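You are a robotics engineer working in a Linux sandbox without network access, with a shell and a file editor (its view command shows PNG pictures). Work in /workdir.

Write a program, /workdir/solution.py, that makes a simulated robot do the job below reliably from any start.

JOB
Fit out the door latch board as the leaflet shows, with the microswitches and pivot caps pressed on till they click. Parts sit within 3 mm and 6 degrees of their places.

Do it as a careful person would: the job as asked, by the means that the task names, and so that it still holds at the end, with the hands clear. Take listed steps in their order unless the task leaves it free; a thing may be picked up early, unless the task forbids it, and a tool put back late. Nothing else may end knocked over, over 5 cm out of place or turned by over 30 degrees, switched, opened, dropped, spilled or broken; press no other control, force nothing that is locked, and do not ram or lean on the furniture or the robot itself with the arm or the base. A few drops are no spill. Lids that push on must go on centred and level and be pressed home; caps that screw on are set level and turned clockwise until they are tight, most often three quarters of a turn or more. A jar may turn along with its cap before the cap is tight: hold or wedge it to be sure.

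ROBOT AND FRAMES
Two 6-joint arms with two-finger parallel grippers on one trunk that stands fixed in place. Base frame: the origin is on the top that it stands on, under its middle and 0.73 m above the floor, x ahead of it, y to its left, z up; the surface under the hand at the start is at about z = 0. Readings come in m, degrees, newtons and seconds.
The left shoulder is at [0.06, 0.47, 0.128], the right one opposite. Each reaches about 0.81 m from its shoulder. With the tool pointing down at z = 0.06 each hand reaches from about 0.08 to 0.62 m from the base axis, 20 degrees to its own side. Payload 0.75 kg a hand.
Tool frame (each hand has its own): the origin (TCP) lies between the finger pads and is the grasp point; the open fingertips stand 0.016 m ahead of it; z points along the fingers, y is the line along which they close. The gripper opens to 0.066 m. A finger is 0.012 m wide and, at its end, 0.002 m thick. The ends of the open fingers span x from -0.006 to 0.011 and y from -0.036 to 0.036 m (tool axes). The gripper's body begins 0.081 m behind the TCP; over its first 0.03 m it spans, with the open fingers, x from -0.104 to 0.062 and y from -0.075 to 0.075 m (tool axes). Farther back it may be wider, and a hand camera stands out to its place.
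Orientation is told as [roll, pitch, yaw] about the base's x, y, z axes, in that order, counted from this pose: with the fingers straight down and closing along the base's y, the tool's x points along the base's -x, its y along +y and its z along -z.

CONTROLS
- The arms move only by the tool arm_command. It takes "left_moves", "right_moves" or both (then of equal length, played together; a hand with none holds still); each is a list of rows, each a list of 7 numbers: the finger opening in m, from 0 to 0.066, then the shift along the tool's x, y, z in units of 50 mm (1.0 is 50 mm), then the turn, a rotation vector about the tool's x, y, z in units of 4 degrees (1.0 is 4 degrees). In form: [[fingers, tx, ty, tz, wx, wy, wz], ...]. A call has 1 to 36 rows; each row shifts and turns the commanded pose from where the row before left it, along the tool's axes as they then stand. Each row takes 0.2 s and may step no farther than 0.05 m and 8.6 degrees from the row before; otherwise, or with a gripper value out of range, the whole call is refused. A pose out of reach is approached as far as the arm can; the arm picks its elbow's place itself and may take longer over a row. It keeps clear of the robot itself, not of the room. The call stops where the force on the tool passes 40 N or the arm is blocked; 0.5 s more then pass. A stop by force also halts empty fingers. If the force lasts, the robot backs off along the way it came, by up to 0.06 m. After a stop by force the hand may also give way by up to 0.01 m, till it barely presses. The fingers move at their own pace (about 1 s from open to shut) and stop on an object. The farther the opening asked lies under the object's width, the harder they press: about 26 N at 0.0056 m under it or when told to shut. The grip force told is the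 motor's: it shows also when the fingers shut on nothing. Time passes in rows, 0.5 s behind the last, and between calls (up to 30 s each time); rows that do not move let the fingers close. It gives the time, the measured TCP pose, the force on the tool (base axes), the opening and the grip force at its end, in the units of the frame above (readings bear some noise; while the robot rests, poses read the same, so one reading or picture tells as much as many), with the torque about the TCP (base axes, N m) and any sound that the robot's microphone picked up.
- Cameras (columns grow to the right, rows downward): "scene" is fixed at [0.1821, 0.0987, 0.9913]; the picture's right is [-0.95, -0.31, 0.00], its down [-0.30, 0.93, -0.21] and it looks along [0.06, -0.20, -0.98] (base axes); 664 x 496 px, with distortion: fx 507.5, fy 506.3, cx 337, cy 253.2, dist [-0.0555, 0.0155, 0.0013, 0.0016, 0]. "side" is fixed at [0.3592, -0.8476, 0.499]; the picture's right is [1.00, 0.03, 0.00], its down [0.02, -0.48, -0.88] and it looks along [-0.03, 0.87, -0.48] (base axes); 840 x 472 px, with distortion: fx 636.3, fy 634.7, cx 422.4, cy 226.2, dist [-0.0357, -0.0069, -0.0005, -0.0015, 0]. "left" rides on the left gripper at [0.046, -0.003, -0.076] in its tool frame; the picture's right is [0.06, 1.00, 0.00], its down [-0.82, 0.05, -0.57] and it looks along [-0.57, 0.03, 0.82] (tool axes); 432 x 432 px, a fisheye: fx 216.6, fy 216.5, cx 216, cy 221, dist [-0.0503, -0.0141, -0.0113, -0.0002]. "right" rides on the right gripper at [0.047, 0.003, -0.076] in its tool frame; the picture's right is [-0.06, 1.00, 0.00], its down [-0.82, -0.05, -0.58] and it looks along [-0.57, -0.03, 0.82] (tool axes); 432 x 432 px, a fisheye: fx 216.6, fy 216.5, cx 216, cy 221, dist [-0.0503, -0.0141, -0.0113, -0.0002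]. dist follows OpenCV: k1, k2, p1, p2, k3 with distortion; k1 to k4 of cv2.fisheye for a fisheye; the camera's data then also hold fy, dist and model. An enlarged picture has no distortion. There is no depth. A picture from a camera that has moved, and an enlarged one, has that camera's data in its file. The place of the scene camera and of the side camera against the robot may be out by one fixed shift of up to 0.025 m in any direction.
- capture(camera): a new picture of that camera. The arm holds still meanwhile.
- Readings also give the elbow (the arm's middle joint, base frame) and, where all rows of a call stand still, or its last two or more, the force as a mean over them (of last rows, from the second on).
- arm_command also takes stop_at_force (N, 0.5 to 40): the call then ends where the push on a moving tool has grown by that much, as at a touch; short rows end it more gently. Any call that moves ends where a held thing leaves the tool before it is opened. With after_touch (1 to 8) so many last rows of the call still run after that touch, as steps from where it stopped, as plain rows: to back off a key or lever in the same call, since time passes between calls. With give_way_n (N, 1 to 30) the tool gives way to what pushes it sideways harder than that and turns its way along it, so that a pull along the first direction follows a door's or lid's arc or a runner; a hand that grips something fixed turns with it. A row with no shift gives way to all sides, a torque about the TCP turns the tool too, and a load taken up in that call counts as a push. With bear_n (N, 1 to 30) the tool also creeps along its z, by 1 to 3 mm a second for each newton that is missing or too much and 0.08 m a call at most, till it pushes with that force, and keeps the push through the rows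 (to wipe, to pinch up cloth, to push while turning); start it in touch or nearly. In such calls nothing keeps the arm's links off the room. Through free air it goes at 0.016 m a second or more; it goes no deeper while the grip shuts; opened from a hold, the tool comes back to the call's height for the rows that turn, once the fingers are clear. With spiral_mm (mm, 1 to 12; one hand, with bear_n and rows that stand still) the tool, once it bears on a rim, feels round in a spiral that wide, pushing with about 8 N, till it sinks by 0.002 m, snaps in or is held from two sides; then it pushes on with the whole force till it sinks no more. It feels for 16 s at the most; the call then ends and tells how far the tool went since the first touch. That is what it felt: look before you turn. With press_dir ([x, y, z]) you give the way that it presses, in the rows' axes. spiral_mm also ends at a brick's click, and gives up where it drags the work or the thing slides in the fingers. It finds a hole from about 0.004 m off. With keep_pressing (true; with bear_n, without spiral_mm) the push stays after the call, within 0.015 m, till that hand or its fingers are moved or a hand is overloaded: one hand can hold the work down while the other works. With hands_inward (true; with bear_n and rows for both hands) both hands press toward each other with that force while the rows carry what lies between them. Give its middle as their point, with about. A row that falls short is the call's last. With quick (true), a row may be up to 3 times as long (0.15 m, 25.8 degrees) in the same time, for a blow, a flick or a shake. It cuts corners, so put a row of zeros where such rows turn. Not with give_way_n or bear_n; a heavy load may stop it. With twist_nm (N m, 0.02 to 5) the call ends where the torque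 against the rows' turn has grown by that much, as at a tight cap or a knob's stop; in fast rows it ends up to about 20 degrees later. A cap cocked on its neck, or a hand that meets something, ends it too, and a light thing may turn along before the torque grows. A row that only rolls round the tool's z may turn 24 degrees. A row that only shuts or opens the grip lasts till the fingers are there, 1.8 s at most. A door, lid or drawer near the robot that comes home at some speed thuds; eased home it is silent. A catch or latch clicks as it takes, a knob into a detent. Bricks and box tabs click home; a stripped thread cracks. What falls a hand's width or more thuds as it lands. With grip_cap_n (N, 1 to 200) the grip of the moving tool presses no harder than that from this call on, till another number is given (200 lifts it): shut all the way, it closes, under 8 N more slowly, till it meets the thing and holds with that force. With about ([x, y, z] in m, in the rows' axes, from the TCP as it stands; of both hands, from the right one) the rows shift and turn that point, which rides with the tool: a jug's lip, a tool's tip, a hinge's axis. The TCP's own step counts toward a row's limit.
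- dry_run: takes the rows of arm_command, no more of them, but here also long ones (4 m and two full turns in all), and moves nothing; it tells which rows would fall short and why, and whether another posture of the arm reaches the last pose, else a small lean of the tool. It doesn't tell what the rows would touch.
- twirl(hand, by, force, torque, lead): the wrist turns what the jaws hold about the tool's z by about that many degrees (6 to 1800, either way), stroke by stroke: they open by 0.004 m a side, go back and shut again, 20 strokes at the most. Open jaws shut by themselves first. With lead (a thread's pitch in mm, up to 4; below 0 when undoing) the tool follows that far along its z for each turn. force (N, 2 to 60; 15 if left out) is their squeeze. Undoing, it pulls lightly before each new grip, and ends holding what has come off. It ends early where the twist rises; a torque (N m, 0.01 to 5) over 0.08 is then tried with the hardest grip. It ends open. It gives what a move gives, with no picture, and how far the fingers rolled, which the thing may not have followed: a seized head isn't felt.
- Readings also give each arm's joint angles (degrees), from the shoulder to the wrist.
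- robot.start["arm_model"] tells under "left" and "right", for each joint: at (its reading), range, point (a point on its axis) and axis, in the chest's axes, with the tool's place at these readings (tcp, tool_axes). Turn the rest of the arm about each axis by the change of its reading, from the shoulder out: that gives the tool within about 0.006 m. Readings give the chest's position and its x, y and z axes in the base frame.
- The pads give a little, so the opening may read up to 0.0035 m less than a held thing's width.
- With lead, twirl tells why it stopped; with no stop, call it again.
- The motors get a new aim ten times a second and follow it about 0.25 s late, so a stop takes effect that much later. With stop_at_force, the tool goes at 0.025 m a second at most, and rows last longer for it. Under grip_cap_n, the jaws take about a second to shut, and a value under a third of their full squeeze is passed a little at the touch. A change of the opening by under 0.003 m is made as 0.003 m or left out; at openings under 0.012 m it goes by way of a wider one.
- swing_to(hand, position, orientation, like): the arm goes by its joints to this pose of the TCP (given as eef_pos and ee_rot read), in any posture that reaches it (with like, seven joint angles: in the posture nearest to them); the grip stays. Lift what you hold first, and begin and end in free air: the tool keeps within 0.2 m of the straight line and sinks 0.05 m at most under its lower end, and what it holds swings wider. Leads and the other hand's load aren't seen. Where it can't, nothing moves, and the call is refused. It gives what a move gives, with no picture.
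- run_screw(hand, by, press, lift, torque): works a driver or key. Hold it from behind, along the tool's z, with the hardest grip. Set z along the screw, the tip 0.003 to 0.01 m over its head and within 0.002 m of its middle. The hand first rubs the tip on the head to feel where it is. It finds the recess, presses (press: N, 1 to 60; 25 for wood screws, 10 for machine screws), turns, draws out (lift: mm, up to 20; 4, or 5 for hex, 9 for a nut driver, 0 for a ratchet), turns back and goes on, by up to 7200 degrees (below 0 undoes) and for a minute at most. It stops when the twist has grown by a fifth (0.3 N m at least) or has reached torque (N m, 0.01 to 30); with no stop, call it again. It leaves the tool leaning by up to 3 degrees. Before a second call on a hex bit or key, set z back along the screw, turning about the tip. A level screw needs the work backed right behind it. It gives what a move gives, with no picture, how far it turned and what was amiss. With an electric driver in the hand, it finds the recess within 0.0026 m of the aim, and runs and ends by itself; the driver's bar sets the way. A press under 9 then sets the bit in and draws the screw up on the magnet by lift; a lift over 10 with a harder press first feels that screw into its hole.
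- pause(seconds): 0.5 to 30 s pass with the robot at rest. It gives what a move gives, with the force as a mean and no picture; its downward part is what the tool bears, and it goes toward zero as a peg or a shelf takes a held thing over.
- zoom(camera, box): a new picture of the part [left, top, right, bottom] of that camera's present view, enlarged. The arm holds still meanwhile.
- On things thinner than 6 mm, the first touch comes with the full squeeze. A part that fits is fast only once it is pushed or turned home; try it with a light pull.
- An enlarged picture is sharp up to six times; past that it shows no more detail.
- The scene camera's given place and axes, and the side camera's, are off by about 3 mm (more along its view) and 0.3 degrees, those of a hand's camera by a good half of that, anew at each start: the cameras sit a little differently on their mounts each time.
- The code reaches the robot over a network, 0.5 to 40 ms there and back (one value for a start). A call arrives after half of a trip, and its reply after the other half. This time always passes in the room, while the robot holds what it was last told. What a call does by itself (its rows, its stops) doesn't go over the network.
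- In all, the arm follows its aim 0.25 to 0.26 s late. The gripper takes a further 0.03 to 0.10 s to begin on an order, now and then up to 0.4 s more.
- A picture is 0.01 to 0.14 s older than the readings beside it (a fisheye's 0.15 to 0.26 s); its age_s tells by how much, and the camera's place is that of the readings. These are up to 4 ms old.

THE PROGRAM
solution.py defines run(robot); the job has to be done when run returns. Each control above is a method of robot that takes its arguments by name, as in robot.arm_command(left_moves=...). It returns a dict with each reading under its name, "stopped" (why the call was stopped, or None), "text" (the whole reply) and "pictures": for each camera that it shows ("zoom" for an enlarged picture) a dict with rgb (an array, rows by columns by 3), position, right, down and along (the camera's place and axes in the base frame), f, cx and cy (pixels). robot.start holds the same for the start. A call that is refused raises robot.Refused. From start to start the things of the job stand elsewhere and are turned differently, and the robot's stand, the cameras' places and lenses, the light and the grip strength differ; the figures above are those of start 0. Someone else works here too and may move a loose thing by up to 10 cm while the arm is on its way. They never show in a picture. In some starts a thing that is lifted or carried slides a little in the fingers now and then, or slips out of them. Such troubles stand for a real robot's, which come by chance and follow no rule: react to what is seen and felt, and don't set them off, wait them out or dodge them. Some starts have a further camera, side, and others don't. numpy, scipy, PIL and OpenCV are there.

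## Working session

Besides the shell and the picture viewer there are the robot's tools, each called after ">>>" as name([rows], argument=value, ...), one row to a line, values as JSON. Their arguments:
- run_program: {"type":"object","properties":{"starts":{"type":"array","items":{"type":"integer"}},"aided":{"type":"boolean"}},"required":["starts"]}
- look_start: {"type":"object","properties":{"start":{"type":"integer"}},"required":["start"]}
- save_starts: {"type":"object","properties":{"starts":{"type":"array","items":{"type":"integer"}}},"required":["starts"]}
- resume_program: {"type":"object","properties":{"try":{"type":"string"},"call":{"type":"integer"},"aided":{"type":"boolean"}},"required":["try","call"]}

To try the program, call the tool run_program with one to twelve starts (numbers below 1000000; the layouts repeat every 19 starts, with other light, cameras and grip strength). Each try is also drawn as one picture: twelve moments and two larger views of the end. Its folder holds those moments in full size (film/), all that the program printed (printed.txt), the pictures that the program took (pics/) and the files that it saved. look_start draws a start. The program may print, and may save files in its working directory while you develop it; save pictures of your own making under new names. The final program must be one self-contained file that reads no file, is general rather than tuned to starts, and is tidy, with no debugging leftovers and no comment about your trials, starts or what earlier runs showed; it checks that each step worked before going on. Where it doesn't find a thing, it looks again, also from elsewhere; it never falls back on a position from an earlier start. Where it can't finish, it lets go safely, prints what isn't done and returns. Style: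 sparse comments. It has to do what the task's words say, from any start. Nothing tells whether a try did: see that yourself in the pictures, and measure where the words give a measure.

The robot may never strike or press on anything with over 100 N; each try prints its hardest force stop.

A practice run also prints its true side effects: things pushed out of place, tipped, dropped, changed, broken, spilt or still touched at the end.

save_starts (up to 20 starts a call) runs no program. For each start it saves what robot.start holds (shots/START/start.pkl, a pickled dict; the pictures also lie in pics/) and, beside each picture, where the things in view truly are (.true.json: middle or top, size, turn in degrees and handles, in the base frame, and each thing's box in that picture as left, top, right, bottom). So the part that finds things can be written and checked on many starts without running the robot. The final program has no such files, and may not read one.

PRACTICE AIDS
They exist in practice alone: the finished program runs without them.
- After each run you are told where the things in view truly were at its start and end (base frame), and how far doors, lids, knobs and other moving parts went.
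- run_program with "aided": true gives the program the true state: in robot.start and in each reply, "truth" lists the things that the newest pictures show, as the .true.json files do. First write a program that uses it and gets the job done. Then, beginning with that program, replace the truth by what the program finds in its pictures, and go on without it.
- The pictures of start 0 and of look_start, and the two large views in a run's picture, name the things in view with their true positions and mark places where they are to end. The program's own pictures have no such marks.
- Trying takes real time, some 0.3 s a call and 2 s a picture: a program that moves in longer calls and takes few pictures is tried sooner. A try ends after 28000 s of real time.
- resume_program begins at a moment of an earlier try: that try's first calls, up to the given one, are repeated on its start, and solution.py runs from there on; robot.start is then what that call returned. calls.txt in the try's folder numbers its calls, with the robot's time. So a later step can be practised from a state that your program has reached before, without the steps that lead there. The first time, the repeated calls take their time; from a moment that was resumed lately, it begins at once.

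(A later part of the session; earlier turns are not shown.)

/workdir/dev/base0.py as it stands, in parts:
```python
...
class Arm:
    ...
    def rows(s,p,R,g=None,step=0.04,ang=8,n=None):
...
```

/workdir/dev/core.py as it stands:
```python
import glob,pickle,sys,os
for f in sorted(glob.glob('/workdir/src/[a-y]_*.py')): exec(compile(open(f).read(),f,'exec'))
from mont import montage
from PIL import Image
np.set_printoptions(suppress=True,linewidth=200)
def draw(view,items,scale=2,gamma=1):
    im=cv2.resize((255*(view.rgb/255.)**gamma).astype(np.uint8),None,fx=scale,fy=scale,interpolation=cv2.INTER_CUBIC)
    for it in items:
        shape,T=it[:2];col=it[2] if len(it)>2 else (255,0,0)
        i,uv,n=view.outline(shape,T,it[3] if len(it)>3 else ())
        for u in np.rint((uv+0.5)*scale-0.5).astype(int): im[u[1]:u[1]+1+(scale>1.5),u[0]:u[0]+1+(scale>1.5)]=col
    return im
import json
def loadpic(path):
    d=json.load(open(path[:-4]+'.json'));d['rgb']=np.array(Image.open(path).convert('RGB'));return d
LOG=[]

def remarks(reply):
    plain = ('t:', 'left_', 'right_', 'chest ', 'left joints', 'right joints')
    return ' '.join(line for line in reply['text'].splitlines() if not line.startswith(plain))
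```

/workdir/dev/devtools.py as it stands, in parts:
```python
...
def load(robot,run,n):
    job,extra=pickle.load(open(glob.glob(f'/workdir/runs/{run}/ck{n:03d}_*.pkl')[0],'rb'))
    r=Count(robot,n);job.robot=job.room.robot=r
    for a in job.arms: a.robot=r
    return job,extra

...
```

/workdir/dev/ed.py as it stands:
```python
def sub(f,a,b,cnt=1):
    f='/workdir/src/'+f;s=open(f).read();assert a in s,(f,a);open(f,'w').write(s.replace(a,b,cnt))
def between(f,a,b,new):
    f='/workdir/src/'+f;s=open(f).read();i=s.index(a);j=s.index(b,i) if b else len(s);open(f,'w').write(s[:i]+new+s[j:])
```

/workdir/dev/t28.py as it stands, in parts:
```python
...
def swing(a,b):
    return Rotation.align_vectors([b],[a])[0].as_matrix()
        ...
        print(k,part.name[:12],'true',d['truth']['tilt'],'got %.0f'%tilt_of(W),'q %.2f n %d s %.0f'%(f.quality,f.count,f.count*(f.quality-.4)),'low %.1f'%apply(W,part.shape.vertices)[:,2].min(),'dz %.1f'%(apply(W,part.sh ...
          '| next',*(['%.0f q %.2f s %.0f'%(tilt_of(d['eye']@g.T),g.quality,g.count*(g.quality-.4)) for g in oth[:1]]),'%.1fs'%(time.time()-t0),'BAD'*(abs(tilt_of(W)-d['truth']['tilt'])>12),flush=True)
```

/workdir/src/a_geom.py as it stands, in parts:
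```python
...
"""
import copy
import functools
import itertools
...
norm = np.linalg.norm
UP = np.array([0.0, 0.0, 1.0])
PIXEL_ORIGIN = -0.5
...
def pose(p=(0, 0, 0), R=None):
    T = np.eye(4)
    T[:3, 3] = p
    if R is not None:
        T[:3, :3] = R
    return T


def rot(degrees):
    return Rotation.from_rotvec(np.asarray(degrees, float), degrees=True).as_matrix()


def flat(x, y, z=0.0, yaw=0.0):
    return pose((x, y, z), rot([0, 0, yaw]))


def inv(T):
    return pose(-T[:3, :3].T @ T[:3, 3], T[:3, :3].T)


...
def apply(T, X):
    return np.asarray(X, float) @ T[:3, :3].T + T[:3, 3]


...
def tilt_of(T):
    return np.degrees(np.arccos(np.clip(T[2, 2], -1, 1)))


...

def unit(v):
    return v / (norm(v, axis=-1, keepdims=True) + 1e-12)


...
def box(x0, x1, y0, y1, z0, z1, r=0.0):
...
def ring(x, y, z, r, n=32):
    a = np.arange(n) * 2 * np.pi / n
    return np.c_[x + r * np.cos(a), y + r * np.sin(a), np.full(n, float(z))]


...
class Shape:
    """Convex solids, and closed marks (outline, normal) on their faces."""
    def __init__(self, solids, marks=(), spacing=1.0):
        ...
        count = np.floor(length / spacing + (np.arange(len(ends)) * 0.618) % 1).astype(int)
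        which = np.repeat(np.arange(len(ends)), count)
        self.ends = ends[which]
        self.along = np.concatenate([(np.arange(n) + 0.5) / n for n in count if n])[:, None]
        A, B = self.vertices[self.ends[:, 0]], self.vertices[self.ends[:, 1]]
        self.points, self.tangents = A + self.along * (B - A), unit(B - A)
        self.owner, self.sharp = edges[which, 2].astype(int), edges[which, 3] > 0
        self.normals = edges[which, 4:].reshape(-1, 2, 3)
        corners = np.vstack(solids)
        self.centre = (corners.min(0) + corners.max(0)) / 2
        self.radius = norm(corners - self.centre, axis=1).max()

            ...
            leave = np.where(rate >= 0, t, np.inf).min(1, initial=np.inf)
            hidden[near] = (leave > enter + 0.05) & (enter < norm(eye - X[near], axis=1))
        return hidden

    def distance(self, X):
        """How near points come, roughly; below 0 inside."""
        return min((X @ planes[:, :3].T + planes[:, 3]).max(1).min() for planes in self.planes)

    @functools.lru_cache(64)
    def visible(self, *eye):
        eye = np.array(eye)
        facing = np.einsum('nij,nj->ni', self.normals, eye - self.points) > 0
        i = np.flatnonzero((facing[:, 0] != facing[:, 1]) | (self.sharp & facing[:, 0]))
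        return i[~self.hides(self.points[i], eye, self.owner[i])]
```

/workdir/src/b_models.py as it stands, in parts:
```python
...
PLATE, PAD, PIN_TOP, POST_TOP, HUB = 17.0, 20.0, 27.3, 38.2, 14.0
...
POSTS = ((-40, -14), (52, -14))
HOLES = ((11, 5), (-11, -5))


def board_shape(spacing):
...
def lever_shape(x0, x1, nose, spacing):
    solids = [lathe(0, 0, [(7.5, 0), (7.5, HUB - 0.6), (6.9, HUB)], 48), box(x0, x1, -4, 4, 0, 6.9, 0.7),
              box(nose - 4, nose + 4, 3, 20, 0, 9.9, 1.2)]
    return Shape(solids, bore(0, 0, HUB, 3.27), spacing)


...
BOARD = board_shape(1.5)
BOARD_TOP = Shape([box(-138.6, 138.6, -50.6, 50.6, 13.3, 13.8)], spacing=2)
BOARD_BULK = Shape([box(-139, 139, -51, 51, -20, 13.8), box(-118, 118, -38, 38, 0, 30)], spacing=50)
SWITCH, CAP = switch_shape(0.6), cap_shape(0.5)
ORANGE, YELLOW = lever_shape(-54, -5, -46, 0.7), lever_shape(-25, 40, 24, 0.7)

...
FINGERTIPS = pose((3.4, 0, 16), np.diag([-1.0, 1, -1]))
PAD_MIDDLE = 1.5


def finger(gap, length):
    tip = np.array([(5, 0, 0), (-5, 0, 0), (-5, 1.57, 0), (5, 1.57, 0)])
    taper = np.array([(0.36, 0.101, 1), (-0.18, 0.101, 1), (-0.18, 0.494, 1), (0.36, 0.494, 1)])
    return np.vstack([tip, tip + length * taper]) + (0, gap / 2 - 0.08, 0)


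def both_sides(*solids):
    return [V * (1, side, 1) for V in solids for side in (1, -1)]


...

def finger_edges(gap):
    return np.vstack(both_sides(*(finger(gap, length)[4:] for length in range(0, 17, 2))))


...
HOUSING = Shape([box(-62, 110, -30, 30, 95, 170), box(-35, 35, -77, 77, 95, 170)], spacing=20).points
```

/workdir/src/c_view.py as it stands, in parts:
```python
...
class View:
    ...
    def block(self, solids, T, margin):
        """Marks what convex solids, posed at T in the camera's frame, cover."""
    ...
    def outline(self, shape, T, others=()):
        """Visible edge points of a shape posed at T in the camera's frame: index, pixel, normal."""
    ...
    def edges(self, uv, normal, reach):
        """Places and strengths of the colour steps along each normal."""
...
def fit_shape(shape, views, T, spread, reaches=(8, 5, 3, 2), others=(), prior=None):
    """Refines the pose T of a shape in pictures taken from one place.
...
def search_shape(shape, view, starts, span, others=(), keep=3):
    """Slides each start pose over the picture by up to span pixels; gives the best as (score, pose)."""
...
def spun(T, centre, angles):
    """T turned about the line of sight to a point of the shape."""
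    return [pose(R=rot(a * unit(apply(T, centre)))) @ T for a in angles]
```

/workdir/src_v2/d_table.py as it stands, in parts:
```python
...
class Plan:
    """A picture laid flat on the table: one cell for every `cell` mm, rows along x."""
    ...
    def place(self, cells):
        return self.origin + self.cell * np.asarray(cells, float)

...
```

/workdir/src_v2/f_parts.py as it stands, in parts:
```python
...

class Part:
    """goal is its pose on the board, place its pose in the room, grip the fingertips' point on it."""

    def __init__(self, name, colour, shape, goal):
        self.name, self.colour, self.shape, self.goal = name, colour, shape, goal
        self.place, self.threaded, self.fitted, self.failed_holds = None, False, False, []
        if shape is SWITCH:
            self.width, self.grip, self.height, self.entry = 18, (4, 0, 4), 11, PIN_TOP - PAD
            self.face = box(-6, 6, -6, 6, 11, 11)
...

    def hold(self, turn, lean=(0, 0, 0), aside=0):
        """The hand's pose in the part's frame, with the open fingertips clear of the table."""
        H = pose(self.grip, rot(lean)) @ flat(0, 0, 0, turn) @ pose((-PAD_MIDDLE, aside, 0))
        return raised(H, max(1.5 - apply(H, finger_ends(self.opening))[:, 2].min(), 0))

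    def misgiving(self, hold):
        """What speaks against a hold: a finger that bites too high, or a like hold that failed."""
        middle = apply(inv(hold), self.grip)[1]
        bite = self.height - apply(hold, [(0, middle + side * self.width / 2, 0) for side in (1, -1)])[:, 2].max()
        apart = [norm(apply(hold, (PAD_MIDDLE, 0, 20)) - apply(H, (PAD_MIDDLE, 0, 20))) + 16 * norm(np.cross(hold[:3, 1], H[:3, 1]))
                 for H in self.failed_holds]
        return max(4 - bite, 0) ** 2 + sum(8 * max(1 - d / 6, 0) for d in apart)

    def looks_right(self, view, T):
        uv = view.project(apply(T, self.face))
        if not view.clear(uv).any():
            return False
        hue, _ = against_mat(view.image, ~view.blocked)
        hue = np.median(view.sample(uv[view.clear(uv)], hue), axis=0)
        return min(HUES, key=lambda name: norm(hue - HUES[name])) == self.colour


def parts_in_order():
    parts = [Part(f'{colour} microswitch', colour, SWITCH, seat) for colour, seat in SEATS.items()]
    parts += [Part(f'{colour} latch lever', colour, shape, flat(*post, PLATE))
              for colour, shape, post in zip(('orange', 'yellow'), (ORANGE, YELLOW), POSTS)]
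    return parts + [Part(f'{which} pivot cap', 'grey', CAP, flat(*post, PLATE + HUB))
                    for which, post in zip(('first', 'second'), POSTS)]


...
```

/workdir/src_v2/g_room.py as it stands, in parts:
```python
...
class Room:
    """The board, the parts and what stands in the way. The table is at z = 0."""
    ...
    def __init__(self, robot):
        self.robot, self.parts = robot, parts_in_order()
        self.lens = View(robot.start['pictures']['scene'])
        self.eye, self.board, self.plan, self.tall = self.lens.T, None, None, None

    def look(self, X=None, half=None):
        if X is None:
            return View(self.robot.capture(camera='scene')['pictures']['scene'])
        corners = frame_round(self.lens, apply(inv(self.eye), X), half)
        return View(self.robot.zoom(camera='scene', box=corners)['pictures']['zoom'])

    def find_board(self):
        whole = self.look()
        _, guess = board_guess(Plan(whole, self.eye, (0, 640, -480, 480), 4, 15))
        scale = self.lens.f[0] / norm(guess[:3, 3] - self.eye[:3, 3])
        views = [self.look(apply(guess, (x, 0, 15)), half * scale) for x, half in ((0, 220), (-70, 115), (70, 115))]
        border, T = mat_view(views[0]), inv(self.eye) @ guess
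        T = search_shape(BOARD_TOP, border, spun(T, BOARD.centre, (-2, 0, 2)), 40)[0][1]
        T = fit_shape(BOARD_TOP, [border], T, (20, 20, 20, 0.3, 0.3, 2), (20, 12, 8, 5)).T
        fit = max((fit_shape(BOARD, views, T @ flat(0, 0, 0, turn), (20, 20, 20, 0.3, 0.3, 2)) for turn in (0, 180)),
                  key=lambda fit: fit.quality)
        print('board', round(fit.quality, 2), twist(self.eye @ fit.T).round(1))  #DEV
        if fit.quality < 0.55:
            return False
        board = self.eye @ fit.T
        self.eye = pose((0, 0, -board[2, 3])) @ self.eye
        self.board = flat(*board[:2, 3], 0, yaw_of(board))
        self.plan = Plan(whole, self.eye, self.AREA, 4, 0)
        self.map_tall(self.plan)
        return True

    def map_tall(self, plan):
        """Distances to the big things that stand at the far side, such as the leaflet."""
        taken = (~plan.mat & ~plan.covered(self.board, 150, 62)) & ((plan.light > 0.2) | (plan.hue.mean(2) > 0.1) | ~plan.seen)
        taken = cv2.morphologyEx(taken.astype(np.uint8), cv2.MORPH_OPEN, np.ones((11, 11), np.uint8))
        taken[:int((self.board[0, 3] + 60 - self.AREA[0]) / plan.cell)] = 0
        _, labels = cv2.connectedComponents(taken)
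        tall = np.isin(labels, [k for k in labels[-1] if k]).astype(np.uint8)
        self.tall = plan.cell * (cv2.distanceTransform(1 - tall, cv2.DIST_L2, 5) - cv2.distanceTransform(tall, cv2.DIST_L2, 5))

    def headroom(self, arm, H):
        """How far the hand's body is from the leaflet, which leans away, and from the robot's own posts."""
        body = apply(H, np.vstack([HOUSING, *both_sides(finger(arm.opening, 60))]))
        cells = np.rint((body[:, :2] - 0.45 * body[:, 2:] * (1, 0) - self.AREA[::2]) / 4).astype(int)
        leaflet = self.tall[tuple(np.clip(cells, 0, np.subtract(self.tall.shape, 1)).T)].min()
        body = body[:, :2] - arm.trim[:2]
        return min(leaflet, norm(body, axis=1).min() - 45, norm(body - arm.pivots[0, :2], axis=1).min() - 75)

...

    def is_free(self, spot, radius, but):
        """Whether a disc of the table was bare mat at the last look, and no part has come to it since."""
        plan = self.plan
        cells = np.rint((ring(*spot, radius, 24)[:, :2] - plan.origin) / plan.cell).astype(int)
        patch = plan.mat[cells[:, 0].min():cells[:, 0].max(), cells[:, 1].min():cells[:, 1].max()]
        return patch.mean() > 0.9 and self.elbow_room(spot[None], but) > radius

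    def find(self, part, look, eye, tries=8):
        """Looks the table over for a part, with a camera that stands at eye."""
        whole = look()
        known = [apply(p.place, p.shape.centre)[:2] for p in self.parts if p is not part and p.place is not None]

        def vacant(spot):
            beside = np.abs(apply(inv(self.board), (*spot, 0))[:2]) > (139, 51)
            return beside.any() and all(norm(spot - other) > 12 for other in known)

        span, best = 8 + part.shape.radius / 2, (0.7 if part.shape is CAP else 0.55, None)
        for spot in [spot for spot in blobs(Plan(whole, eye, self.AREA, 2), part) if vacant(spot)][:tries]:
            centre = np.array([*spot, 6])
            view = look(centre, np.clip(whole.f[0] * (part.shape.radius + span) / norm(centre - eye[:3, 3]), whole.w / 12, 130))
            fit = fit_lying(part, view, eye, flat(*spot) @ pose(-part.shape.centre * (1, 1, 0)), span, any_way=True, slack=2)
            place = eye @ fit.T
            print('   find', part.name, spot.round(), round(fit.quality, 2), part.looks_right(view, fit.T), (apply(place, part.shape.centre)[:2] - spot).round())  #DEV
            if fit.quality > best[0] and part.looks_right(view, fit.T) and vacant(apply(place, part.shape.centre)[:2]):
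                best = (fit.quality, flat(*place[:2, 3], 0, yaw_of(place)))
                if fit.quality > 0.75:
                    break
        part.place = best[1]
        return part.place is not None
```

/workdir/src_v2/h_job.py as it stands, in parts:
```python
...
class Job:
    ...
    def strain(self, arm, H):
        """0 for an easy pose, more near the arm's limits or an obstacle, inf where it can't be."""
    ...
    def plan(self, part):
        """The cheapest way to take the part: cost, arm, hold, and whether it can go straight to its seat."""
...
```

```bash
cd /workdir/dev && sed -i "s/'BAD'\*(abs/'BAD'*int(abs/" t28.py && OMP_NUM_THREADS=1 python t28.py
```

```text
0 grey microsw true 18 got 17 q 0.97 n 308 s 175 low 2.3 dz 1.5 | next 156 q 0.76 s 124 15.1s 
1 red microswi true 180 got 171 q 0.91 n 374 s 192 low -1.4 dz 0.6 | next 9 q 0.82 s 156 14.9s 
2 blue microsw true 137 got 42 q 0.72 n 452 s 143 low 2.1 dz 4.3 | next 66 q 0.57 s 57 14.6s BAD
3 orange latch true 21 got 20 q 0.87 n 426 s 202 low 1.7 dz 2.1 | next 161 q 0.77 s 130 14.7s 
4 yellow latch true 0 got 0 q 0.69 n 464 s 136 low 16.7 dz 0.8 | next 91 q 0.67 s 102 12.4s 
5 first pivot  true 90 got 91 q 0.82 n 231 s 97 low 0.1 dz 0.7 | next 88 q 0.74 s 63 1.6s 
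6 second pivot true 0 got 1 q 0.83 n 237 s 102 low -1.6 dz -1.5 | next 179 q 0.72 s 70 2.0s 
7 grey microsw true 0 got 4 q 0.96 n 402 s 226 low 1.4 dz 1.5 | next 176 q 0.84 s 180 16.9s 
8 red microswi true 90 got 89 q 0.96 n 246 s 138 low 16.6 dz 0.4 | next 91 q 0.89 s 131 11.3s 
9 blue microsw true 0 got 1 q 0.94 n 347 s 189 low 2.4 dz 2.1 | next 177 q 0.82 s 143 16.3s 
10 orange latch true 0 got 5 q 0.89 n 426 s 209 low -4.2 dz -1.5 | next 84 q 0.63 s 87 12.8s 
11 yellow latch true 26 got 24 q 0.65 n 415 s 106 low -2.5 dz -6.3 | next 109 q 0.63 s 91 14.9s 
12 first pivot  true 0 got 1 q 0.80 n 208 s 84 low 0.5 dz 0.6 | next 110 q 0.62 s 50 1.9s 
13 second pivot true 90 got 90 q 0.89 n 209 s 103 low -4.4 dz -3.9 | next 106 q 0.76 s 91 2.3s 
14 grey microsw true 180 got 179 q 0.88 n 425 s 202 low 12.8 dz 1.4 | next 1 q 0.79 s 165 13.4s 
15 orange latch true 0 got 4 q 0.88 n 424 s 203 low -3.4 dz -1.4 | next 93 q 0.58 s 68 21.2s 
16 yellow latch true 169 got 169 q 0.89 n 343 s 169 low 0.2 dz 0.4 | next 86 q 0.52 s 53 15.5s 
17 first pivot  true 86 got 86 q 0.80 n 233 s 94 low 13.4 dz -1.6 | next 102 q 0.82 s 79 1.6s 
18 second pivot true 0 got 1 q 0.90 n 209 s 104 low 10.9 dz -1.0 | next 95 q 0.71 s 73 1.9s 
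19 grey microsw true 0 got 92 q 0.71 n 243 s 76 low 7.2 dz 5.5 | next 94 q 0.61 s 66 11.4s BAD
20 red microswi true 0 got 6 q 0.95 n 388 s 215 low 0.4 dz 2.0 | next 177 q 0.77 s 128 14.9s 
21 blue microsw true 180 got 178 q 0.92 n 417 s 216 low 1.7 dz 1.6 | next 2 q 0.80 s 171 12.4s 
22 orange latch true 0 got 3 q 0.89 n 446 s 217 low -1.4 dz -0.1 | next 112 q 0.72 s 119 14.2s 
23 second pivot true 90 got 89 q 0.74 n 242 s 82 low -8.0 dz -7.5 | next 100 q 0.77 s 72 1.8s 
24 red microswi true 0 got 3 q 0.94 n 403 s 219 low 1.4 dz 1.5 | next 177 q 0.83 s 176 14.2s 
25 orange latch true 14 got 13 q 0.81 n 425 s 176 low 1.0 dz 1.0 | next 166 q 0.66 s 92 13.1s 
26 yellow latch true 0 got 2 q 0.82 n 457 s 193 low -0.7 dz -0.2 | next 179 q 0.59 s 73 13.7s 
27 first pivot  true 0 got 1 q 0.88 n 230 s 110 low 0.1 dz 0.2 | next 168 q 0.64 s 54 2.0s 
28 second pivot true 180 got 179 q 0.86 n 221 s 102 low 14.1 dz -1.8 | next 21 q 0.67 s 50 1.9s 
29 grey microsw true 0 got 2 q 0.88 n 420 s 203 low 2.2 dz 2.1 | next 176 q 0.81 s 166 16.5s 
30 red microswi true 25 got 28 q 0.91 n 401 s 203 low 2.5 dz 2.3 | next 162 q 0.68 s 107 16.6s 
31 orange latch true 0 got 2 q 0.72 n 430 s 139 low -1.1 dz -0.2 | next 77 q 0.60 s 73 15.7s 
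32 first pivot  true 0 got 0 q 0.82 n 252 s 107 low 14.3 dz -1.7 | next 179 q 0.72 s 71 2.2s 
33 second pivot true 0 got 1 q 0.90 n 211 s 105 low -0.7 dz -0.6 | next 159 q 0.56 s 35 2.3s 
34 grey microsw true 0 got 5 q 0.95 n 404 s 222 low 1.8 dz 2.2 | next 175 q 0.83 s 173 15.5s 
35 blue microsw true 178 got 166 q 0.86 n 318 s 147 low 7.4 dz -1.5 | next 11 q 0.76 s 136 14.1s 
36 orange latch true 22 got 20 q 0.83 n 436 s 189 low 16.5 dz -0.2 | next 160 q 0.61 s 74 13.0s 
37 first pivot  true 0 got 1 q 0.82 n 209 s 87 low -0.5 dz -0.5 | next 108 q 0.61 s 54 1.7s 
38 second pivot true 90 got 91 q 0.93 n 233 s 123 low -1.5 dz -1.0 | next 100 q 0.77 s 87 2.2s 
39 grey microsw true 180 got 179 q 0.93 n 418 s 221 low 2.1 dz 1.9 | next 19 q 0.80 s 148 17.2s 
40 red microswi true 0 got 1 q 0.95 n 403 s 224 low 3.5 dz 3.3 | next 178 q 0.83 s 148 19.0s 
41 blue microsw true 0 got 2 q 0.92 n 417 s 217 low 0.4 dz 0.4 | next 177 q 0.82 s 174 14.7s 
42 yellow latch true 0 got 2 q 0.85 n 434 s 195 low -0.9 dz -0.0 | next 99 q 0.61 s 95 16.1s 
```

```bash
cd /workdir/dev && cat > t29.py <<'E'
from devtools import *
job,_=pickle.load(open('/workdir/runs/024_start3006/ck170_setback.pkl','rb'))
print(job.arms[0].limits)
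for arm in job.arms[1:]:
  for spot in ((200,-150),(300,-250),(420,-200),(200,0),(420,0)):
    out=np.degrees(np.arctan2(*(np.array(spot)-arm.pivots[0,:2])[::-1]))
    print(spot,round(norm(spot-arm.pivots[0,:2])))
    for pitch in (-50,36):
        print('  ',pitch,' '.join('%4.0f'%job.strain(arm,flat(*spot,7,out+y)@pose(R=rot([0,pitch,0]))) for y in range(-180,180,30)))
E
OMP_NUM_THREADS=1 python t29.py
```

```text
[[-175.  175.]
 [-104.   70.]
 [   2.  178.]
 [-175.  175.]
 [-105.  126.]
 [-175.  175.]]
(200, -150) 349
   -50  inf    1    0    0    0    0    0    0    0    0    0    2
   36  inf    0    0    0    0    0    0    0    0    0    0    0
(300, -250) 326
   -50  inf    1    0    0    0    0    0    0    0    0    0    3
   36  inf    0    0    0    0    0    0    0    0    0    0    0
(420, -200) 450
   -50  inf  inf    0    0    0    0    0    0    0    0    2  inf
   36  inf    0    0    0    8  inf  inf    0    0    0    0    0
(200, 0) 491
   -50  inf  inf    2  inf  inf    1    0    0    0    0    0  inf
   36  inf    0    0    0    0  inf  inf  inf    1  inf  inf    1
(420, 0) 592
   -50  inf  inf  inf  inf    0    0    0    0    0  inf  inf  inf
   36  inf    0    0  inf  inf  inf  inf  inf  inf  inf    0    0
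```

```bash
cd /workdir && diff -r src_v2 src; cd dev && python - <<'E'
from ed import *
# geometry
sub('a_geom.py',"""def unit(v):""","""def swing(a, b):
    \"\"\"The shortest turn that takes direction a to b.\"\"\"
    return Rotation.align_vectors([b], [a])[0].as_matrix()


def unit(v):""")
sub('b_models.py',"""def finger_edges(gap):
    return np.vstack(both_sides(*(finger(gap, length)[4:] for length in range(0, 17, 2))))
""","""@functools.lru_cache
def finger_skin(gap):
    \"\"\"Points on the inner and outer faces of the fingers' lower part.\"\"\"
    corners = np.vstack([finger(gap, length)[4:] for length in (0, 2, 4, 6, 9, 12, 16, 20, 25)])
    return np.vstack(both_sides(*(t * corners[::2] + (1 - t) * corners[1::2] for t in np.linspace(0, 1, 5))))
""")
sub('b_models.py',"""BOARD_BULK = Shape([box(-139, 139, -51, 51, -20, 13.8), box(-118, 118, -38, 38, 0, 30)], spacing=50)
""","")
sub('a_geom.py',"""        corners = np.vstack(solids)
""","""        self.faces = np.vstack(self.planes).astype(np.float32)
        self.first_faces = np.cumsum([0] + [len(planes) for planes in self.planes[:-1]])
        corners = np.vstack(solids)
""")
sub('a_geom.py',"""        return min((X @ planes[:, :3].T + planes[:, 3]).max(1).min() for planes in self.planes)
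""","""        out = np.c_[X, np.ones(len(X))].astype(np.float32) @ self.faces.T
        return float(np.maximum.reduceat(out, self.first_faces, axis=1).min())
""")
E
cat > t30.py <<'E'
from devtools import *
import time
X=finger_skin(32)+(0,0,20);print(X.shape,BOARD.faces.shape,SWITCH.faces.shape,ORANGE.faces.shape)
t=time.time()
for _ in range(200): BOARD.distance(X)
print((time.time()-t)/200*1000,'ms')
E
OMP_NUM_THREADS=1 python t30.py
```

```text
diff -r src_v2/a_geom.py src/a_geom.py
6a7
> import functools
169c170,172
<     def visible(self, eye):
---
>     @functools.lru_cache(64)
>     def visible(self, *eye):
>         eye = np.array(eye)
diff -r src_v2/b_models.py src/b_models.py
28a29,32
> def bore(x, y, height, r):
>     return [(ring(x, y, 0, r, 24), -UP), (ring(x, y, height, r, 24), UP)]
> 
> 
32c36
<     return Shape(solids, [(ring(x, y, 11, 1.75, 24), UP) for x, y in HOLES], spacing)
---
>     return Shape(solids, [mark for x, y in HOLES for mark in bore(x, y, 11, 1.75)], spacing)
38c42
<     return Shape(solids, [(ring(0, 0, HUB, 3.27), UP)], spacing)
---
>     return Shape(solids, bore(0, 0, HUB, 3.27), spacing)
42c46
<     return Shape([lathe(0, 0, [(7.5, 0), (7.5, 10.3), (6.07, 11.95)], 48)], spacing=spacing)
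---
>     return Shape([lathe(0, 0, [(7.5, 0), (7.5, 10.3), (6.07, 11.95)], 48)], bore(0, 0, 0, 3.6)[:1], spacing)
diff -r src_v2/c_view.py src/c_view.py
65c65
<         i = shape.visible(inv(T)[:3, 3])
---
>         i = shape.visible(*inv(T)[:3, 3].round(3))
(180, 3) (1399, 4) (148, 4) (318, 4)
0.1716625690460205 ms
```

```bash
cd /workdir/dev && python - <<'E'
from ed import *
sub('a_geom.py',"import copy\n","import collections\nimport copy\n")
sub('a_geom.py',"UP = np.array([0.0, 0.0, 1.0])","ALONG, ACROSS, UP = np.eye(3)")
between('f_parts.py',"class Part:","    def hold(",'''Grasp = collections.namedtuple('Grasp', 'hold middle width opening')


class Part:
    """goal is its pose on the board, place its pose in the room, grip the fingertips' point on it.

    For a part that has fallen, pinches are the places (middle, line, width) to take it by, and rests
    the sides that may be up when it is laid down, by the quarter turns from there to upright.
    """

    def __init__(self, name, colour, shape, goal, nose=None):
        self.name, self.colour, self.shape, self.goal = name, colour, shape, goal
        self.place = self.last_place = None
        self.threaded = self.fitted = self.disturbed = False
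        self.failed_holds = []
        if shape is SWITCH:
            self.width, self.grip, self.height, self.entry = 18, (4, 0, 4), 11, PIN_TOP - PAD
            self.core = box(-6, 6, -5, 5, 3, 8)
            self.pinches = [((x, 0, 5.5), ACROSS, 18) for x in (4, 9)] + [((x, 0, 5.5), UP, 11) for x in (0, 8, -8)]
            self.rests = [[UP], [ALONG], [ACROSS, -ACROSS, -UP]]
        elif shape is CAP:
            self.width, self.grip, self.height, self.entry = 15, (0, 0, 4.5), 12, POST_TOP - PLATE - HUB
            self.core = box(-3.5, 3.5, -3.5, 3.5, 5, 9)
            self.pinches = [((0, 0, 5.5), line, 15) for line in ring(0, 0, 0, 1, 24)[:12]] + [((0, 0, 6), UP, 12)]
            self.rests = [[UP], list(ring(0, 0, 0, 1, 72)), [-UP]]
        else:
            self.width, self.grip, self.height, self.entry = 15, (0, 0, 5), HUB, POST_TOP - PLATE
            self.core = np.vstack([box(-22, -14, -1, 1, 3.5, 3.5), ring(0, 0, 9, 5.2, 6)])
            self.pinches = [((0, 0, 7), ACROSS, 15), ((-18, 0, 3.5), ACROSS, 8), ((nose, 14, 5), ALONG, 8), ((0, 0, 7), UP, HUB)]
            self.rests = [[UP], [ACROSS], [-UP]]
        self.turns = range(0, 360, 30) if shape is CAP else (0, 180)
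        self.opening, self.clicks = self.width + 14, shape in (SWITCH, CAP)

    def middle(self):
        return apply(self.place, self.shape.centre)

    def lies_flat(self):
        return tilt_of(self.place) < 1e-3

''')
between('f_parts.py',"    def misgiving(","    def looks_right(",'''    def shallowness(self, hold):
        """What speaks against a hold in which a finger bites too high."""
        middle = apply(inv(hold), self.grip)[1]
        bite = self.height - apply(hold, [(0, middle + side * self.width / 2, 0) for side in (1, -1)])[:, 2].max()
        return max(4 - bite, 0) ** 2

    def misgiving(self, hold):
        """What speaks against a hold that is like one that failed."""
        apart = [norm(apply(hold, (PAD_MIDDLE, 0, 20)) - apply(H, (PAD_MIDDLE, 0, 20))) + 16 * norm(np.cross(hold[:3, 1], H[:3, 1]))
                 for H in self.failed_holds]
        return sum(8 * max(1 - d / 6, 0) for d in apart)

    def landing(self, held, gap, tilts=(0, 5, 10, 14)):
        """How near to upright the hand can lay it down: the quarter turns then left, and its pose over the origin."""
        lowest = np.vstack([apply(held, self.shape.vertices), finger_skin(round(gap))])
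        for turns_left, sides in enumerate(self.rests + [[held[2, :3]]]):
            up = held[:3, :3] @ max(sides, key=lambda side: held[2, :3] @ side)
            for tilt in tilts:
                eased = rot(tilt * unit(np.cross(up, UP))) @ up
                floor = (lowest @ eased).min()
                if (HOUSING @ eased).min() - floor > HOUSING_GAP:
                    T = pose(R=swing(eased @ held[:3, :3], UP))
                    return turns_left, pose((*-apply(T, self.shape.centre)[:2], eased @ held[:3, 3] - floor)) @ T

''')
sub('f_parts.py',"apply(T, self.face)","apply(T, self.core)")
sub('f_parts.py',"""flat(*post, PLATE))
              for colour, shape, post in zip(('orange', 'yellow'), (ORANGE, YELLOW), POSTS)]""","""flat(*post, PLATE), nose)
              for colour, shape, post, nose in zip(('orange', 'yellow'), (ORANGE, YELLOW), POSTS, NOSES)]""")
sub('b_models.py',"HOLES = ((11, 5), (-11, -5))\n","HOLES = ((11, 5), (-11, -5))\nNOSES = (-46, 24)\n")
sub('b_models.py',"lever_shape(-54, -5, -46, 0.7), lever_shape(-25, 40, 24, 0.7)","lever_shape(-54, -5, NOSES[0], 0.7), lever_shape(-25, 40, NOSES[1], 0.7)")
sub('b_models.py',"PAD_MIDDLE = 1.5\n","PAD_MIDDLE = 1.5\nHOUSING_GAP = 14.0\n")
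open('/workdir/src/f_parts.py','a').write('''

def fit_freely(part, view, starts, others, slack):
    """The fit from any of the starts that explains the most edges."""
    spread = slack * np.array([2, 2, 2, 3, 3, 0.01 if part.shape is CAP else 3])
    fits = [fit_shape(part.shape, [view], T, spread, (10, 7, 5, 5, 3, 2), others) for T in starts]
    return max(fits, key=lambda fit: fit.count * (fit.quality - 0.4), default=Fit(np.eye(4)))


def fit_fallen(part, view, X, span, others):
    """Fits a part that may lie any way up, near the point X of the camera's frame."""
    shape, centre = part.shape, pose(part.shape.centre)
    height = np.linspace(-0.99, 0.99, 130)
    sides = rot(np.outer(137.5 * np.arange(130), UP)) @ ALONG * np.sqrt(1 - height[:, None] ** 2) + np.outer(height, UP)
    if shape is CAP:
        sides = rot(np.outer(range(0, 181, 10), ACROSS)) @ UP
    found = []
    for side in sides:
        T = pose(X, swing(side, -X)) @ inv(centre)
        for score, T in search_shape(shape, view, spun(T, shape.centre, range(0, 360, 9)), span * view.f[0] / norm(X), keep=2):
            found.append((score * len(view.outline(shape, T)[0]) ** 0.3, T))
    fit = fit_freely(part, view, [T for _, T in sorted(found, key=lambda r: -r[0])[:30]], others, 4)
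    return fit_freely(part, view, [fit.T @ centre @ pose(R=rot(turn)) @ inv(centre) for turn in 180 * np.eye(4, 3)], others, 4)
''')
E
cat > t31.py <<'E'
from devtools import *
import time
D=pickle.load(open('drops.pkl','rb'));P=parts_in_order()
rng=np.random.default_rng(int(sys.argv[1]))
for k,d in enumerate(D):
    part=P[d['part']];v=d['views'][1];t0=time.time()
    c=d['c']+np.r_[rng.normal(0,4,2),0];c[2]=rng.choice([7,22]) if 10<c[2]<20 else 7 if c[2]<10 else 22
    if k%2!=int(sys.argv[1])%2: continue
    f=fit_fallen(part,v,apply(inv(d['eye']),c),14,[(BOARD,inv(d['eye'])@d['board'],-1.5)]);W=d['eye']@f.T
    print(k,part.name[:12],'true',d['truth']['tilt'],'got %.0f'%tilt_of(W),'q %.2f n %d'%(f.quality,f.count),'low %.1f'%apply(W,part.shape.vertices)[:,2].min(),'dz %.1f'%(apply(W,part.shape.centre)[2]-d['c'][2]),part.looks_right(v,f.T),'%.0fs'%(time.time()-t0),'BAD'*int(abs(tilt_of(W)-d['truth']['tilt'])>12),flush=True)
E
export OMP_NUM_THREADS=1; python t31.py 0 > a0.txt & python t31.py 1 > a1.txt; wait; sort -n a0.txt a1.txt
```

```text
0 grey microsw true 18 got 18 q 0.97 n 308 low 2.3 dz 1.7 True 12s 
1 red microswi true 180 got 171 q 0.90 n 377 low -1.5 dz 0.6 True 12s 
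2 blue microsw true 137 got 137 q 0.83 n 440 low 2.0 dz 2.2 True 12s 
3 orange latch true 21 got 21 q 0.87 n 426 low 1.7 dz 2.1 True 12s 
4 yellow latch true 0 got 0 q 0.69 n 464 low 16.7 dz 0.8 True 11s 
5 first pivot  true 90 got 91 q 0.83 n 232 low -0.1 dz 0.5 True 3s 
6 second pivot true 0 got 1 q 0.83 n 232 low -1.6 dz -1.5 True 3s 
7 grey microsw true 0 got 4 q 0.96 n 402 low 1.4 dz 1.5 True 12s 
8 red microswi true 90 got 89 q 0.96 n 246 low 16.7 dz 0.5 True 10s 
9 blue microsw true 0 got 1 q 0.94 n 347 low 2.4 dz 2.1 True 12s 
10 orange latch true 0 got 8 q 0.86 n 407 low -6.1 dz -2.0 True 11s 
11 yellow latch true 26 got 26 q 0.85 n 420 low 2.0 dz 1.4 True 12s 
12 first pivot  true 0 got 1 q 0.81 n 211 low 0.5 dz 0.6 True 3s 
13 second pivot true 90 got 90 q 0.90 n 211 low -4.8 dz -4.3 True 3s 
14 grey microsw true 180 got 179 q 0.88 n 425 low 12.8 dz 1.4 True 10s 
15 orange latch true 0 got 5 q 0.83 n 435 low -4.2 dz -1.7 True 12s 
16 yellow latch true 169 got 167 q 0.88 n 345 low 0.4 dz 0.7 True 11s 
17 first pivot  true 86 got 86 q 0.83 n 218 low 14.0 dz -1.2 True 2s 
18 second pivot true 0 got 12 q 0.94 n 176 low 8.2 dz -2.5 True 2s 
19 grey microsw true 0 got 1 q 0.78 n 426 low 17.1 dz 0.8 True 9s 
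20 red microswi true 0 got 0 q 0.95 n 347 low 3.5 dz 3.0 True 12s 
21 blue microsw true 180 got 178 q 0.92 n 417 low 1.7 dz 1.6 True 11s 
22 orange latch true 0 got 2 q 0.89 n 445 low -0.8 dz 0.0 True 11s 
23 second pivot true 90 got 100 q 0.77 n 186 low -7.5 dz -6.3 True 3s 
24 red microswi true 0 got 3 q 0.94 n 403 low 1.4 dz 1.4 True 12s 
25 orange latch true 14 got 14 q 0.81 n 424 low 0.8 dz 0.9 True 12s 
26 yellow latch true 0 got 1 q 0.81 n 457 low -0.6 dz -0.2 True 12s 
27 first pivot  true 0 got 1 q 0.87 n 226 low 0.1 dz 0.2 True 3s 
28 second pivot true 180 got 178 q 0.95 n 193 low 13.8 dz -2.0 True 2s 
29 grey microsw true 0 got 4 q 0.96 n 347 low 1.1 dz 1.7 True 12s 
30 red microswi true 25 got 25 q 0.96 n 344 low 2.1 dz 1.4 True 12s 
31 orange latch true 0 got 10 q 0.66 n 395 low -4.4 dz -1.0 True 12s 
32 first pivot  true 0 got 2 q 0.88 n 203 low 13.2 dz -2.5 True 3s 
33 second pivot true 0 got 11 q 0.83 n 252 low -6.6 dz -5.3 True 3s 
34 grey microsw true 0 got 4 q 0.95 n 344 low 2.0 dz 2.2 True 11s 
35 blue microsw true 178 got 169 q 0.86 n 371 low 8.5 dz -0.9 True 12s 
36 orange latch true 22 got 20 q 0.82 n 436 low 16.5 dz -0.2 True 10s 
37 first pivot  true 0 got 1 q 0.81 n 208 low -0.5 dz -0.5 True 3s 
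38 second pivot true 90 got 90 q 0.92 n 236 low -1.3 dz -0.8 True 3s 
39 grey microsw true 180 got 178 q 0.93 n 418 low 2.1 dz 1.9 True 12s 
40 red microswi true 0 got 1 q 0.96 n 346 low 3.5 dz 3.2 True 12s 
41 blue microsw true 0 got 1 q 0.92 n 419 low 0.7 dz 0.5 True 11s 
42 yellow latch true 0 got 2 q 0.81 n 434 low -0.9 dz -0.1 True 11s 
```

```bash
cd /workdir/dev && python - <<'E'
from ed import *
sub('g_room.py',"""        self.eye, self.board, self.plan, self.tall = self.lens.T, None, None, None
""","""        self.eye = self.lens.T
        self.board = self.first_view = self.plan = self.tall = self.bulky = None
""")
sub('g_room.py',"""        self.plan = Plan(whole, self.eye, self.AREA, 4, 0)
        self.map_tall(self.plan)
""","""        self.first_view, self.plan = whole, Plan(whole, self.eye, self.AREA, 4, 0)
        self.map_obstacles(self.plan)
""")
sub('g_room.py','''    def map_tall(self, plan):
        """Distances to the big things that stand at the far side, such as the leaflet."""
''','''    def map_obstacles(self, plan):
        """Where bulky things lie, and the distances to the tall ones at the far side, such as the leaflet."""
        bulky = cv2.morphologyEx((~plan.mat).astype(np.uint8), cv2.MORPH_OPEN, np.ones((7, 7), np.uint8))
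        self.bulky = cv2.dilate(bulky, np.ones((5, 5), np.uint8)) > 0
''')
between('g_room.py',"    def headroom(","    def is_free(",'''    def cells(self, X):
        cells = np.rint((np.atleast_2d(X)[:, :2] - self.plan.origin) / self.plan.cell).astype(int)
        return tuple(np.clip(cells, 0, np.subtract(self.tall.shape, 1)).T)

    def headroom(self, arm, H):
        """How far the hand's body is from the leaflet, which leans away, and from the robot's own posts."""
        body = apply(H, np.vstack([HOUSING, *both_sides(finger(arm.opening, 60))]))
        leaflet = self.tall[self.cells(body - 0.45 * body[:, 2:] * ALONG)].min()
        body = body[:, :2] - arm.trim[:2]
        return min(leaflet, norm(body, axis=1).min() - 45, norm(body - arm.pivots[0, :2], axis=1).min() - 75)

    def may_lean(self, H):
        """Whether the body of a leaning hand stays clear of the table and what is on it."""
        low = apply(H, HOUSING)
        low = low[low[:, 2] < 56]
        if not len(low):
            return True
        return low[:, 2].min() > HOUSING_GAP - 1 and not self.bulky[self.cells(low)].any() and self.elbow_room(low) > 10

    def elbow_room(self, X, but=None):
        """How far points are from the board and from the parts."""
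        gaps = [BOARD.distance(apply(inv(self.board), X))]
        for part in self.others(but):
            if norm(X - part.middle(), axis=1).min() < 100:
                gaps.append(part.shape.distance(apply(inv(part.place), X)))
        return min(gaps)

    def others(self, part):
        return [other for other in self.parts if other is not part and other.place is not None]

''')
between('g_room.py',"        plan = self.plan\n        cells = np.rint((ring","    def find(",'''        rows, columns = self.cells(ring(*spot, radius, 24))
        patch = self.plan.mat[rows.min():rows.max(), columns.min():columns.max()]
        return patch.mean() > 0.9 and self.elbow_room(spot[None], but) > radius

''')
between('g_room.py',"        known = [apply(p.place","        span, best =",'''
        def vacant(spot):
            beside = np.abs(apply(inv(self.board), (*spot, 0))[:2]) > (139, 51)
            apart = all(norm(spot - other.middle()[:2]) > 12 for other in self.others(part))
            return beside.any() and apart and self.tall[self.cells(spot)][0] > 0

''')
open('/workdir/src/g_room.py','a').write('''
    def newcomers(self, part):
        """Middles of the patches that something unaccounted for has come to since the first look."""
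        view = self.look()
        for other in self.others(part):
            view.block(other.shape.solids, inv(self.eye) @ other.place, 2)
        now, before = (Plan(v, self.eye, self.AREA, 2, 14) for v in (view, self.first_view))
        change = norm(np.dstack([now.hue - before.hue, (now.light - before.light) / 2]), axis=2) * (now.seen & ~now.mat)
        changed = cv2.GaussianBlur(change.astype(np.float32), (0, 0), 1.5) > 0.07
        _, _, sizes, middles = cv2.connectedComponentsWithStats(changed.astype(np.uint8))
        return list(now.place(middles[(sizes[:, 4] > 10) & (sizes[:, 4] < 900), ::-1]))
''')
E
cat > t32.py <<'E'
from devtools import *
D=pickle.load(open('drops.pkl','rb'))
for k,d in enumerate(D):
    room=Room.__new__(Room);room.parts=parts_in_order();room.eye=d['scene'];room.first_view=d['before'];room.look=lambda:d['after']
    for p,pl in zip(room.parts,d['places']): p.place=pl
    S=sorted(room.newcomers(room.parts[d['part']]),key=lambda s:norm(s-d['where'][:2,3]))
    print(k,room.parts[d['part']].name[:10],len(S),[(int(norm(s-d['where'][:2,3])),int(norm(s-d['c'][:2]))) for s in S[:4]])
E
OMP_NUM_THREADS=1 python t32.py
```

```text
0 grey micro 18 [(63, 4), (474, 434), (492, 450), (576, 523)]
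1 red micros 9 [(42, 5), (503, 479), (520, 497), (549, 546)]
2 blue micro 22 [(64, 11), (421, 392), (460, 428), (487, 459)]
3 orange lat 17 [(110, 26), (500, 440), (507, 443), (549, 482)]
4 yellow lat 18 [(98, 0), (482, 580), (482, 579), (530, 611)]
5 first pivo 27 [(105, 6), (481, 432), (491, 437), (532, 477)]
6 second piv 18 [(63, 6), (356, 301), (365, 308), (400, 344)]
7 grey micro 12 [(238, 190), (308, 259), (347, 303), (371, 343)]
8 red micros 13 [(95, 8), (408, 465), (423, 484), (516, 482)]
9 blue micro 5 [(65, 2), (523, 528), (527, 560), (529, 534)]
10 orange lat 14 [(57, 2), (418, 465), (490, 537), (519, 563)]
11 yellow lat 18 [(72, 8), (456, 428), (477, 461), (487, 457)]
12 first pivo 17 [(77, 3), (464, 525), (465, 531), (484, 551)]
13 second piv 18 [(59, 2), (437, 401), (442, 411), (454, 416)]
14 grey micro 7 [(254, 195), (534, 437), (566, 663), (614, 711)]
15 orange lat 8 [(54, 2), (202, 183), (364, 315), (383, 331)]
16 yellow lat 5 [(70, 8), (382, 404), (407, 435), (669, 659)]
17 first pivo 7 [(67, 11), (420, 348), (437, 365), (452, 381)]
18 second piv 7 [(24, 10), (390, 403), (432, 451), (478, 489)]
19 grey micro 13 [(41, 3), (492, 453), (506, 467), (511, 502)]
20 red micros 13 [(56, 11), (484, 453), (494, 460), (522, 487)]
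21 blue micro 14 [(110, 9), (522, 554), (546, 588), (549, 515)]
22 orange lat 13 [(121, 9), (532, 409), (545, 419), (580, 452)]
23 second piv 24 [(62, 6), (100, 157), (111, 169), (492, 436)]
24 red micros 13 [(73, 2), (164, 235), (373, 334), (397, 359)]
25 orange lat 11 [(56, 2), (131, 188), (519, 527), (552, 561)]
26 yellow lat 10 [(417, 426), (471, 489), (478, 495), (495, 508)]
27 first pivo 12 [(70, 86), (472, 430), (476, 431), (493, 453)]
28 second piv 14 [(89, 3), (440, 467), (443, 464), (455, 467)]
29 grey micro 1 [(39, 3)]
30 red micros 8 [(99, 6), (431, 335), (451, 356), (469, 372)]
31 orange lat 13 [(29, 23), (68, 25), (315, 294), (329, 305)]
32 first pivo 17 [(71, 10), (213, 262), (454, 391), (480, 417)]
33 second piv 5 [(26, 5), (470, 488), (506, 525), (526, 544)]
34 grey micro 10 [(34, 6), (523, 512), (525, 518), (561, 559)]
35 blue micro 8 [(91, 5), (138, 194), (512, 581), (518, 586)]
36 orange lat 8 [(58, 5), (450, 396), (464, 412), (479, 424)]
37 first pivo 2 [(127, 5), (595, 723)]
38 second piv 6 [(102, 2), (390, 342), (432, 394), (445, 400)]
39 grey micro 3 [(97, 7), (360, 336), (722, 738)]
40 red micros 14 [(79, 3), (425, 460), (450, 488), (504, 543)]
41 blue micro 10 [(90, 6), (190, 105), (314, 241), (428, 350)]
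42 yellow lat 14 [(55, 4), (139, 179), (381, 360), (435, 396)]
```

```bash
cd /workdir && grep -h -A9 -E "relay.*lean (12|18|24)" runs/02[0-4]_*/out.txt | grep -E "relay|held" | cut -c1-110 | head -40
```

```text
grey microswitch [470. -20.  89.] right relay 6.0 lean 12 aside 0 room 30
   held 0.88 [ 0.7 -0.   0.6 -3.9 -0.1 -0.1] gap 17.2
   held 0.91 [-0.  -0.1  0.  -0.6  0.   0.1] gap 17.2
yellow latch lever [490. -48. -71.] right relay 6.0 lean 12 aside 0 room 56
   held 0.58 [ 2.1  0.3 -1.4  2.5 -1.6 -0.1] gap 14.0
   held 0.64 [ 2.2  0.3 -1.7  2.  -2.1 -0.1] gap 14.0
   held 0.66 [-0.2  0.2  0.6  2.7  0.7  0.1] gap 14.0
red microswitch [462.  -4. 120.] left relay 7.0 lean 18 aside 0 room 44
red microswitch [453.  82. 117.] left relay 4.0 lean 0 aside 0 room 36
red microswitch [ 80. -10.  29.] right relay 7.4 lean 18 aside 0 room 195
red microswitch [29. 53. 29.] left relay 8.1 lean 24 aside 0 room 246
   held 0.88 [-0.2 -0.1 -0.3 -0.6  1.9 -0. ] gap 16.7
   held 0.88 [ 0.1  0.  -0.1 -0.1 -0.5  0.1] gap 16.7
first pivot cap [494. -93.  -0.] right relay 6.0 lean 12 aside 0 room 86
   held 0.43 [ 0.5  0.2  0.5 -1.1 -0.3 -3.9] gap 13.9
   held 0.57 [ 0.6  0.   0.2  0.2  0.9 -0.2] gap 13.9
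   held 0.42 [-0.3 -0.1  0.6 -0.1  0.7 -0.1] gap 13.9
   held 0.53 [-0.2  0.   0.6  0.4  0.2 -0.1] gap 13.9
first pivot cap [473. -33.   0.] right relay 6.0 lean 12 aside 0 room 72
   held 0.8 [ 0.6  0.1 -0.   2.8 -1.  -0.5] gap 14.1
   held 0.82 [-0.1  0.1  0.4  1.2 -0.4  3.8] gap 14.1
orange latch lever [494. -56.  37.] right relay 7.0 lean 18 aside 0 room 39
   held 0.86 [-0.2 -0.2  0.5 -0.8 -1.1 -0.5] gap 14.0
   held 0.89 [ 0.1  0.1 -0.2 -0.3 -1.5 -2.3] gap 14.0
grey microswitch [108.  21.  83.] right relay 13.1 lean 12 aside 0 room 94
red microswitch [486. -14. 109.] right relay 6.0 lean 12 aside 0 room 59
   held 0.92 [ 1.1 -0.4  2.7 -5.4  0.7  0.9] gap 17.2
   held 0.91 [ 0.1 -0.2 -0.1 -2.7 -0.  -0.9] gap 16.8
grey microswitch [428. -33.  89.] right relay 6.0 lean 12 aside 0 room 30
   held 0.49 [-1.2  0.4  1.7 -2.   1.5 -0.6] gap 16.8
   held 0.66 [-1.1  0.2  1.4 -2.7  1.2 -0.3] gap 16.8
   held 0.89 [ 0.2 -0.7  0.  -4.1 -1.4  1.1] gap 16.8
```

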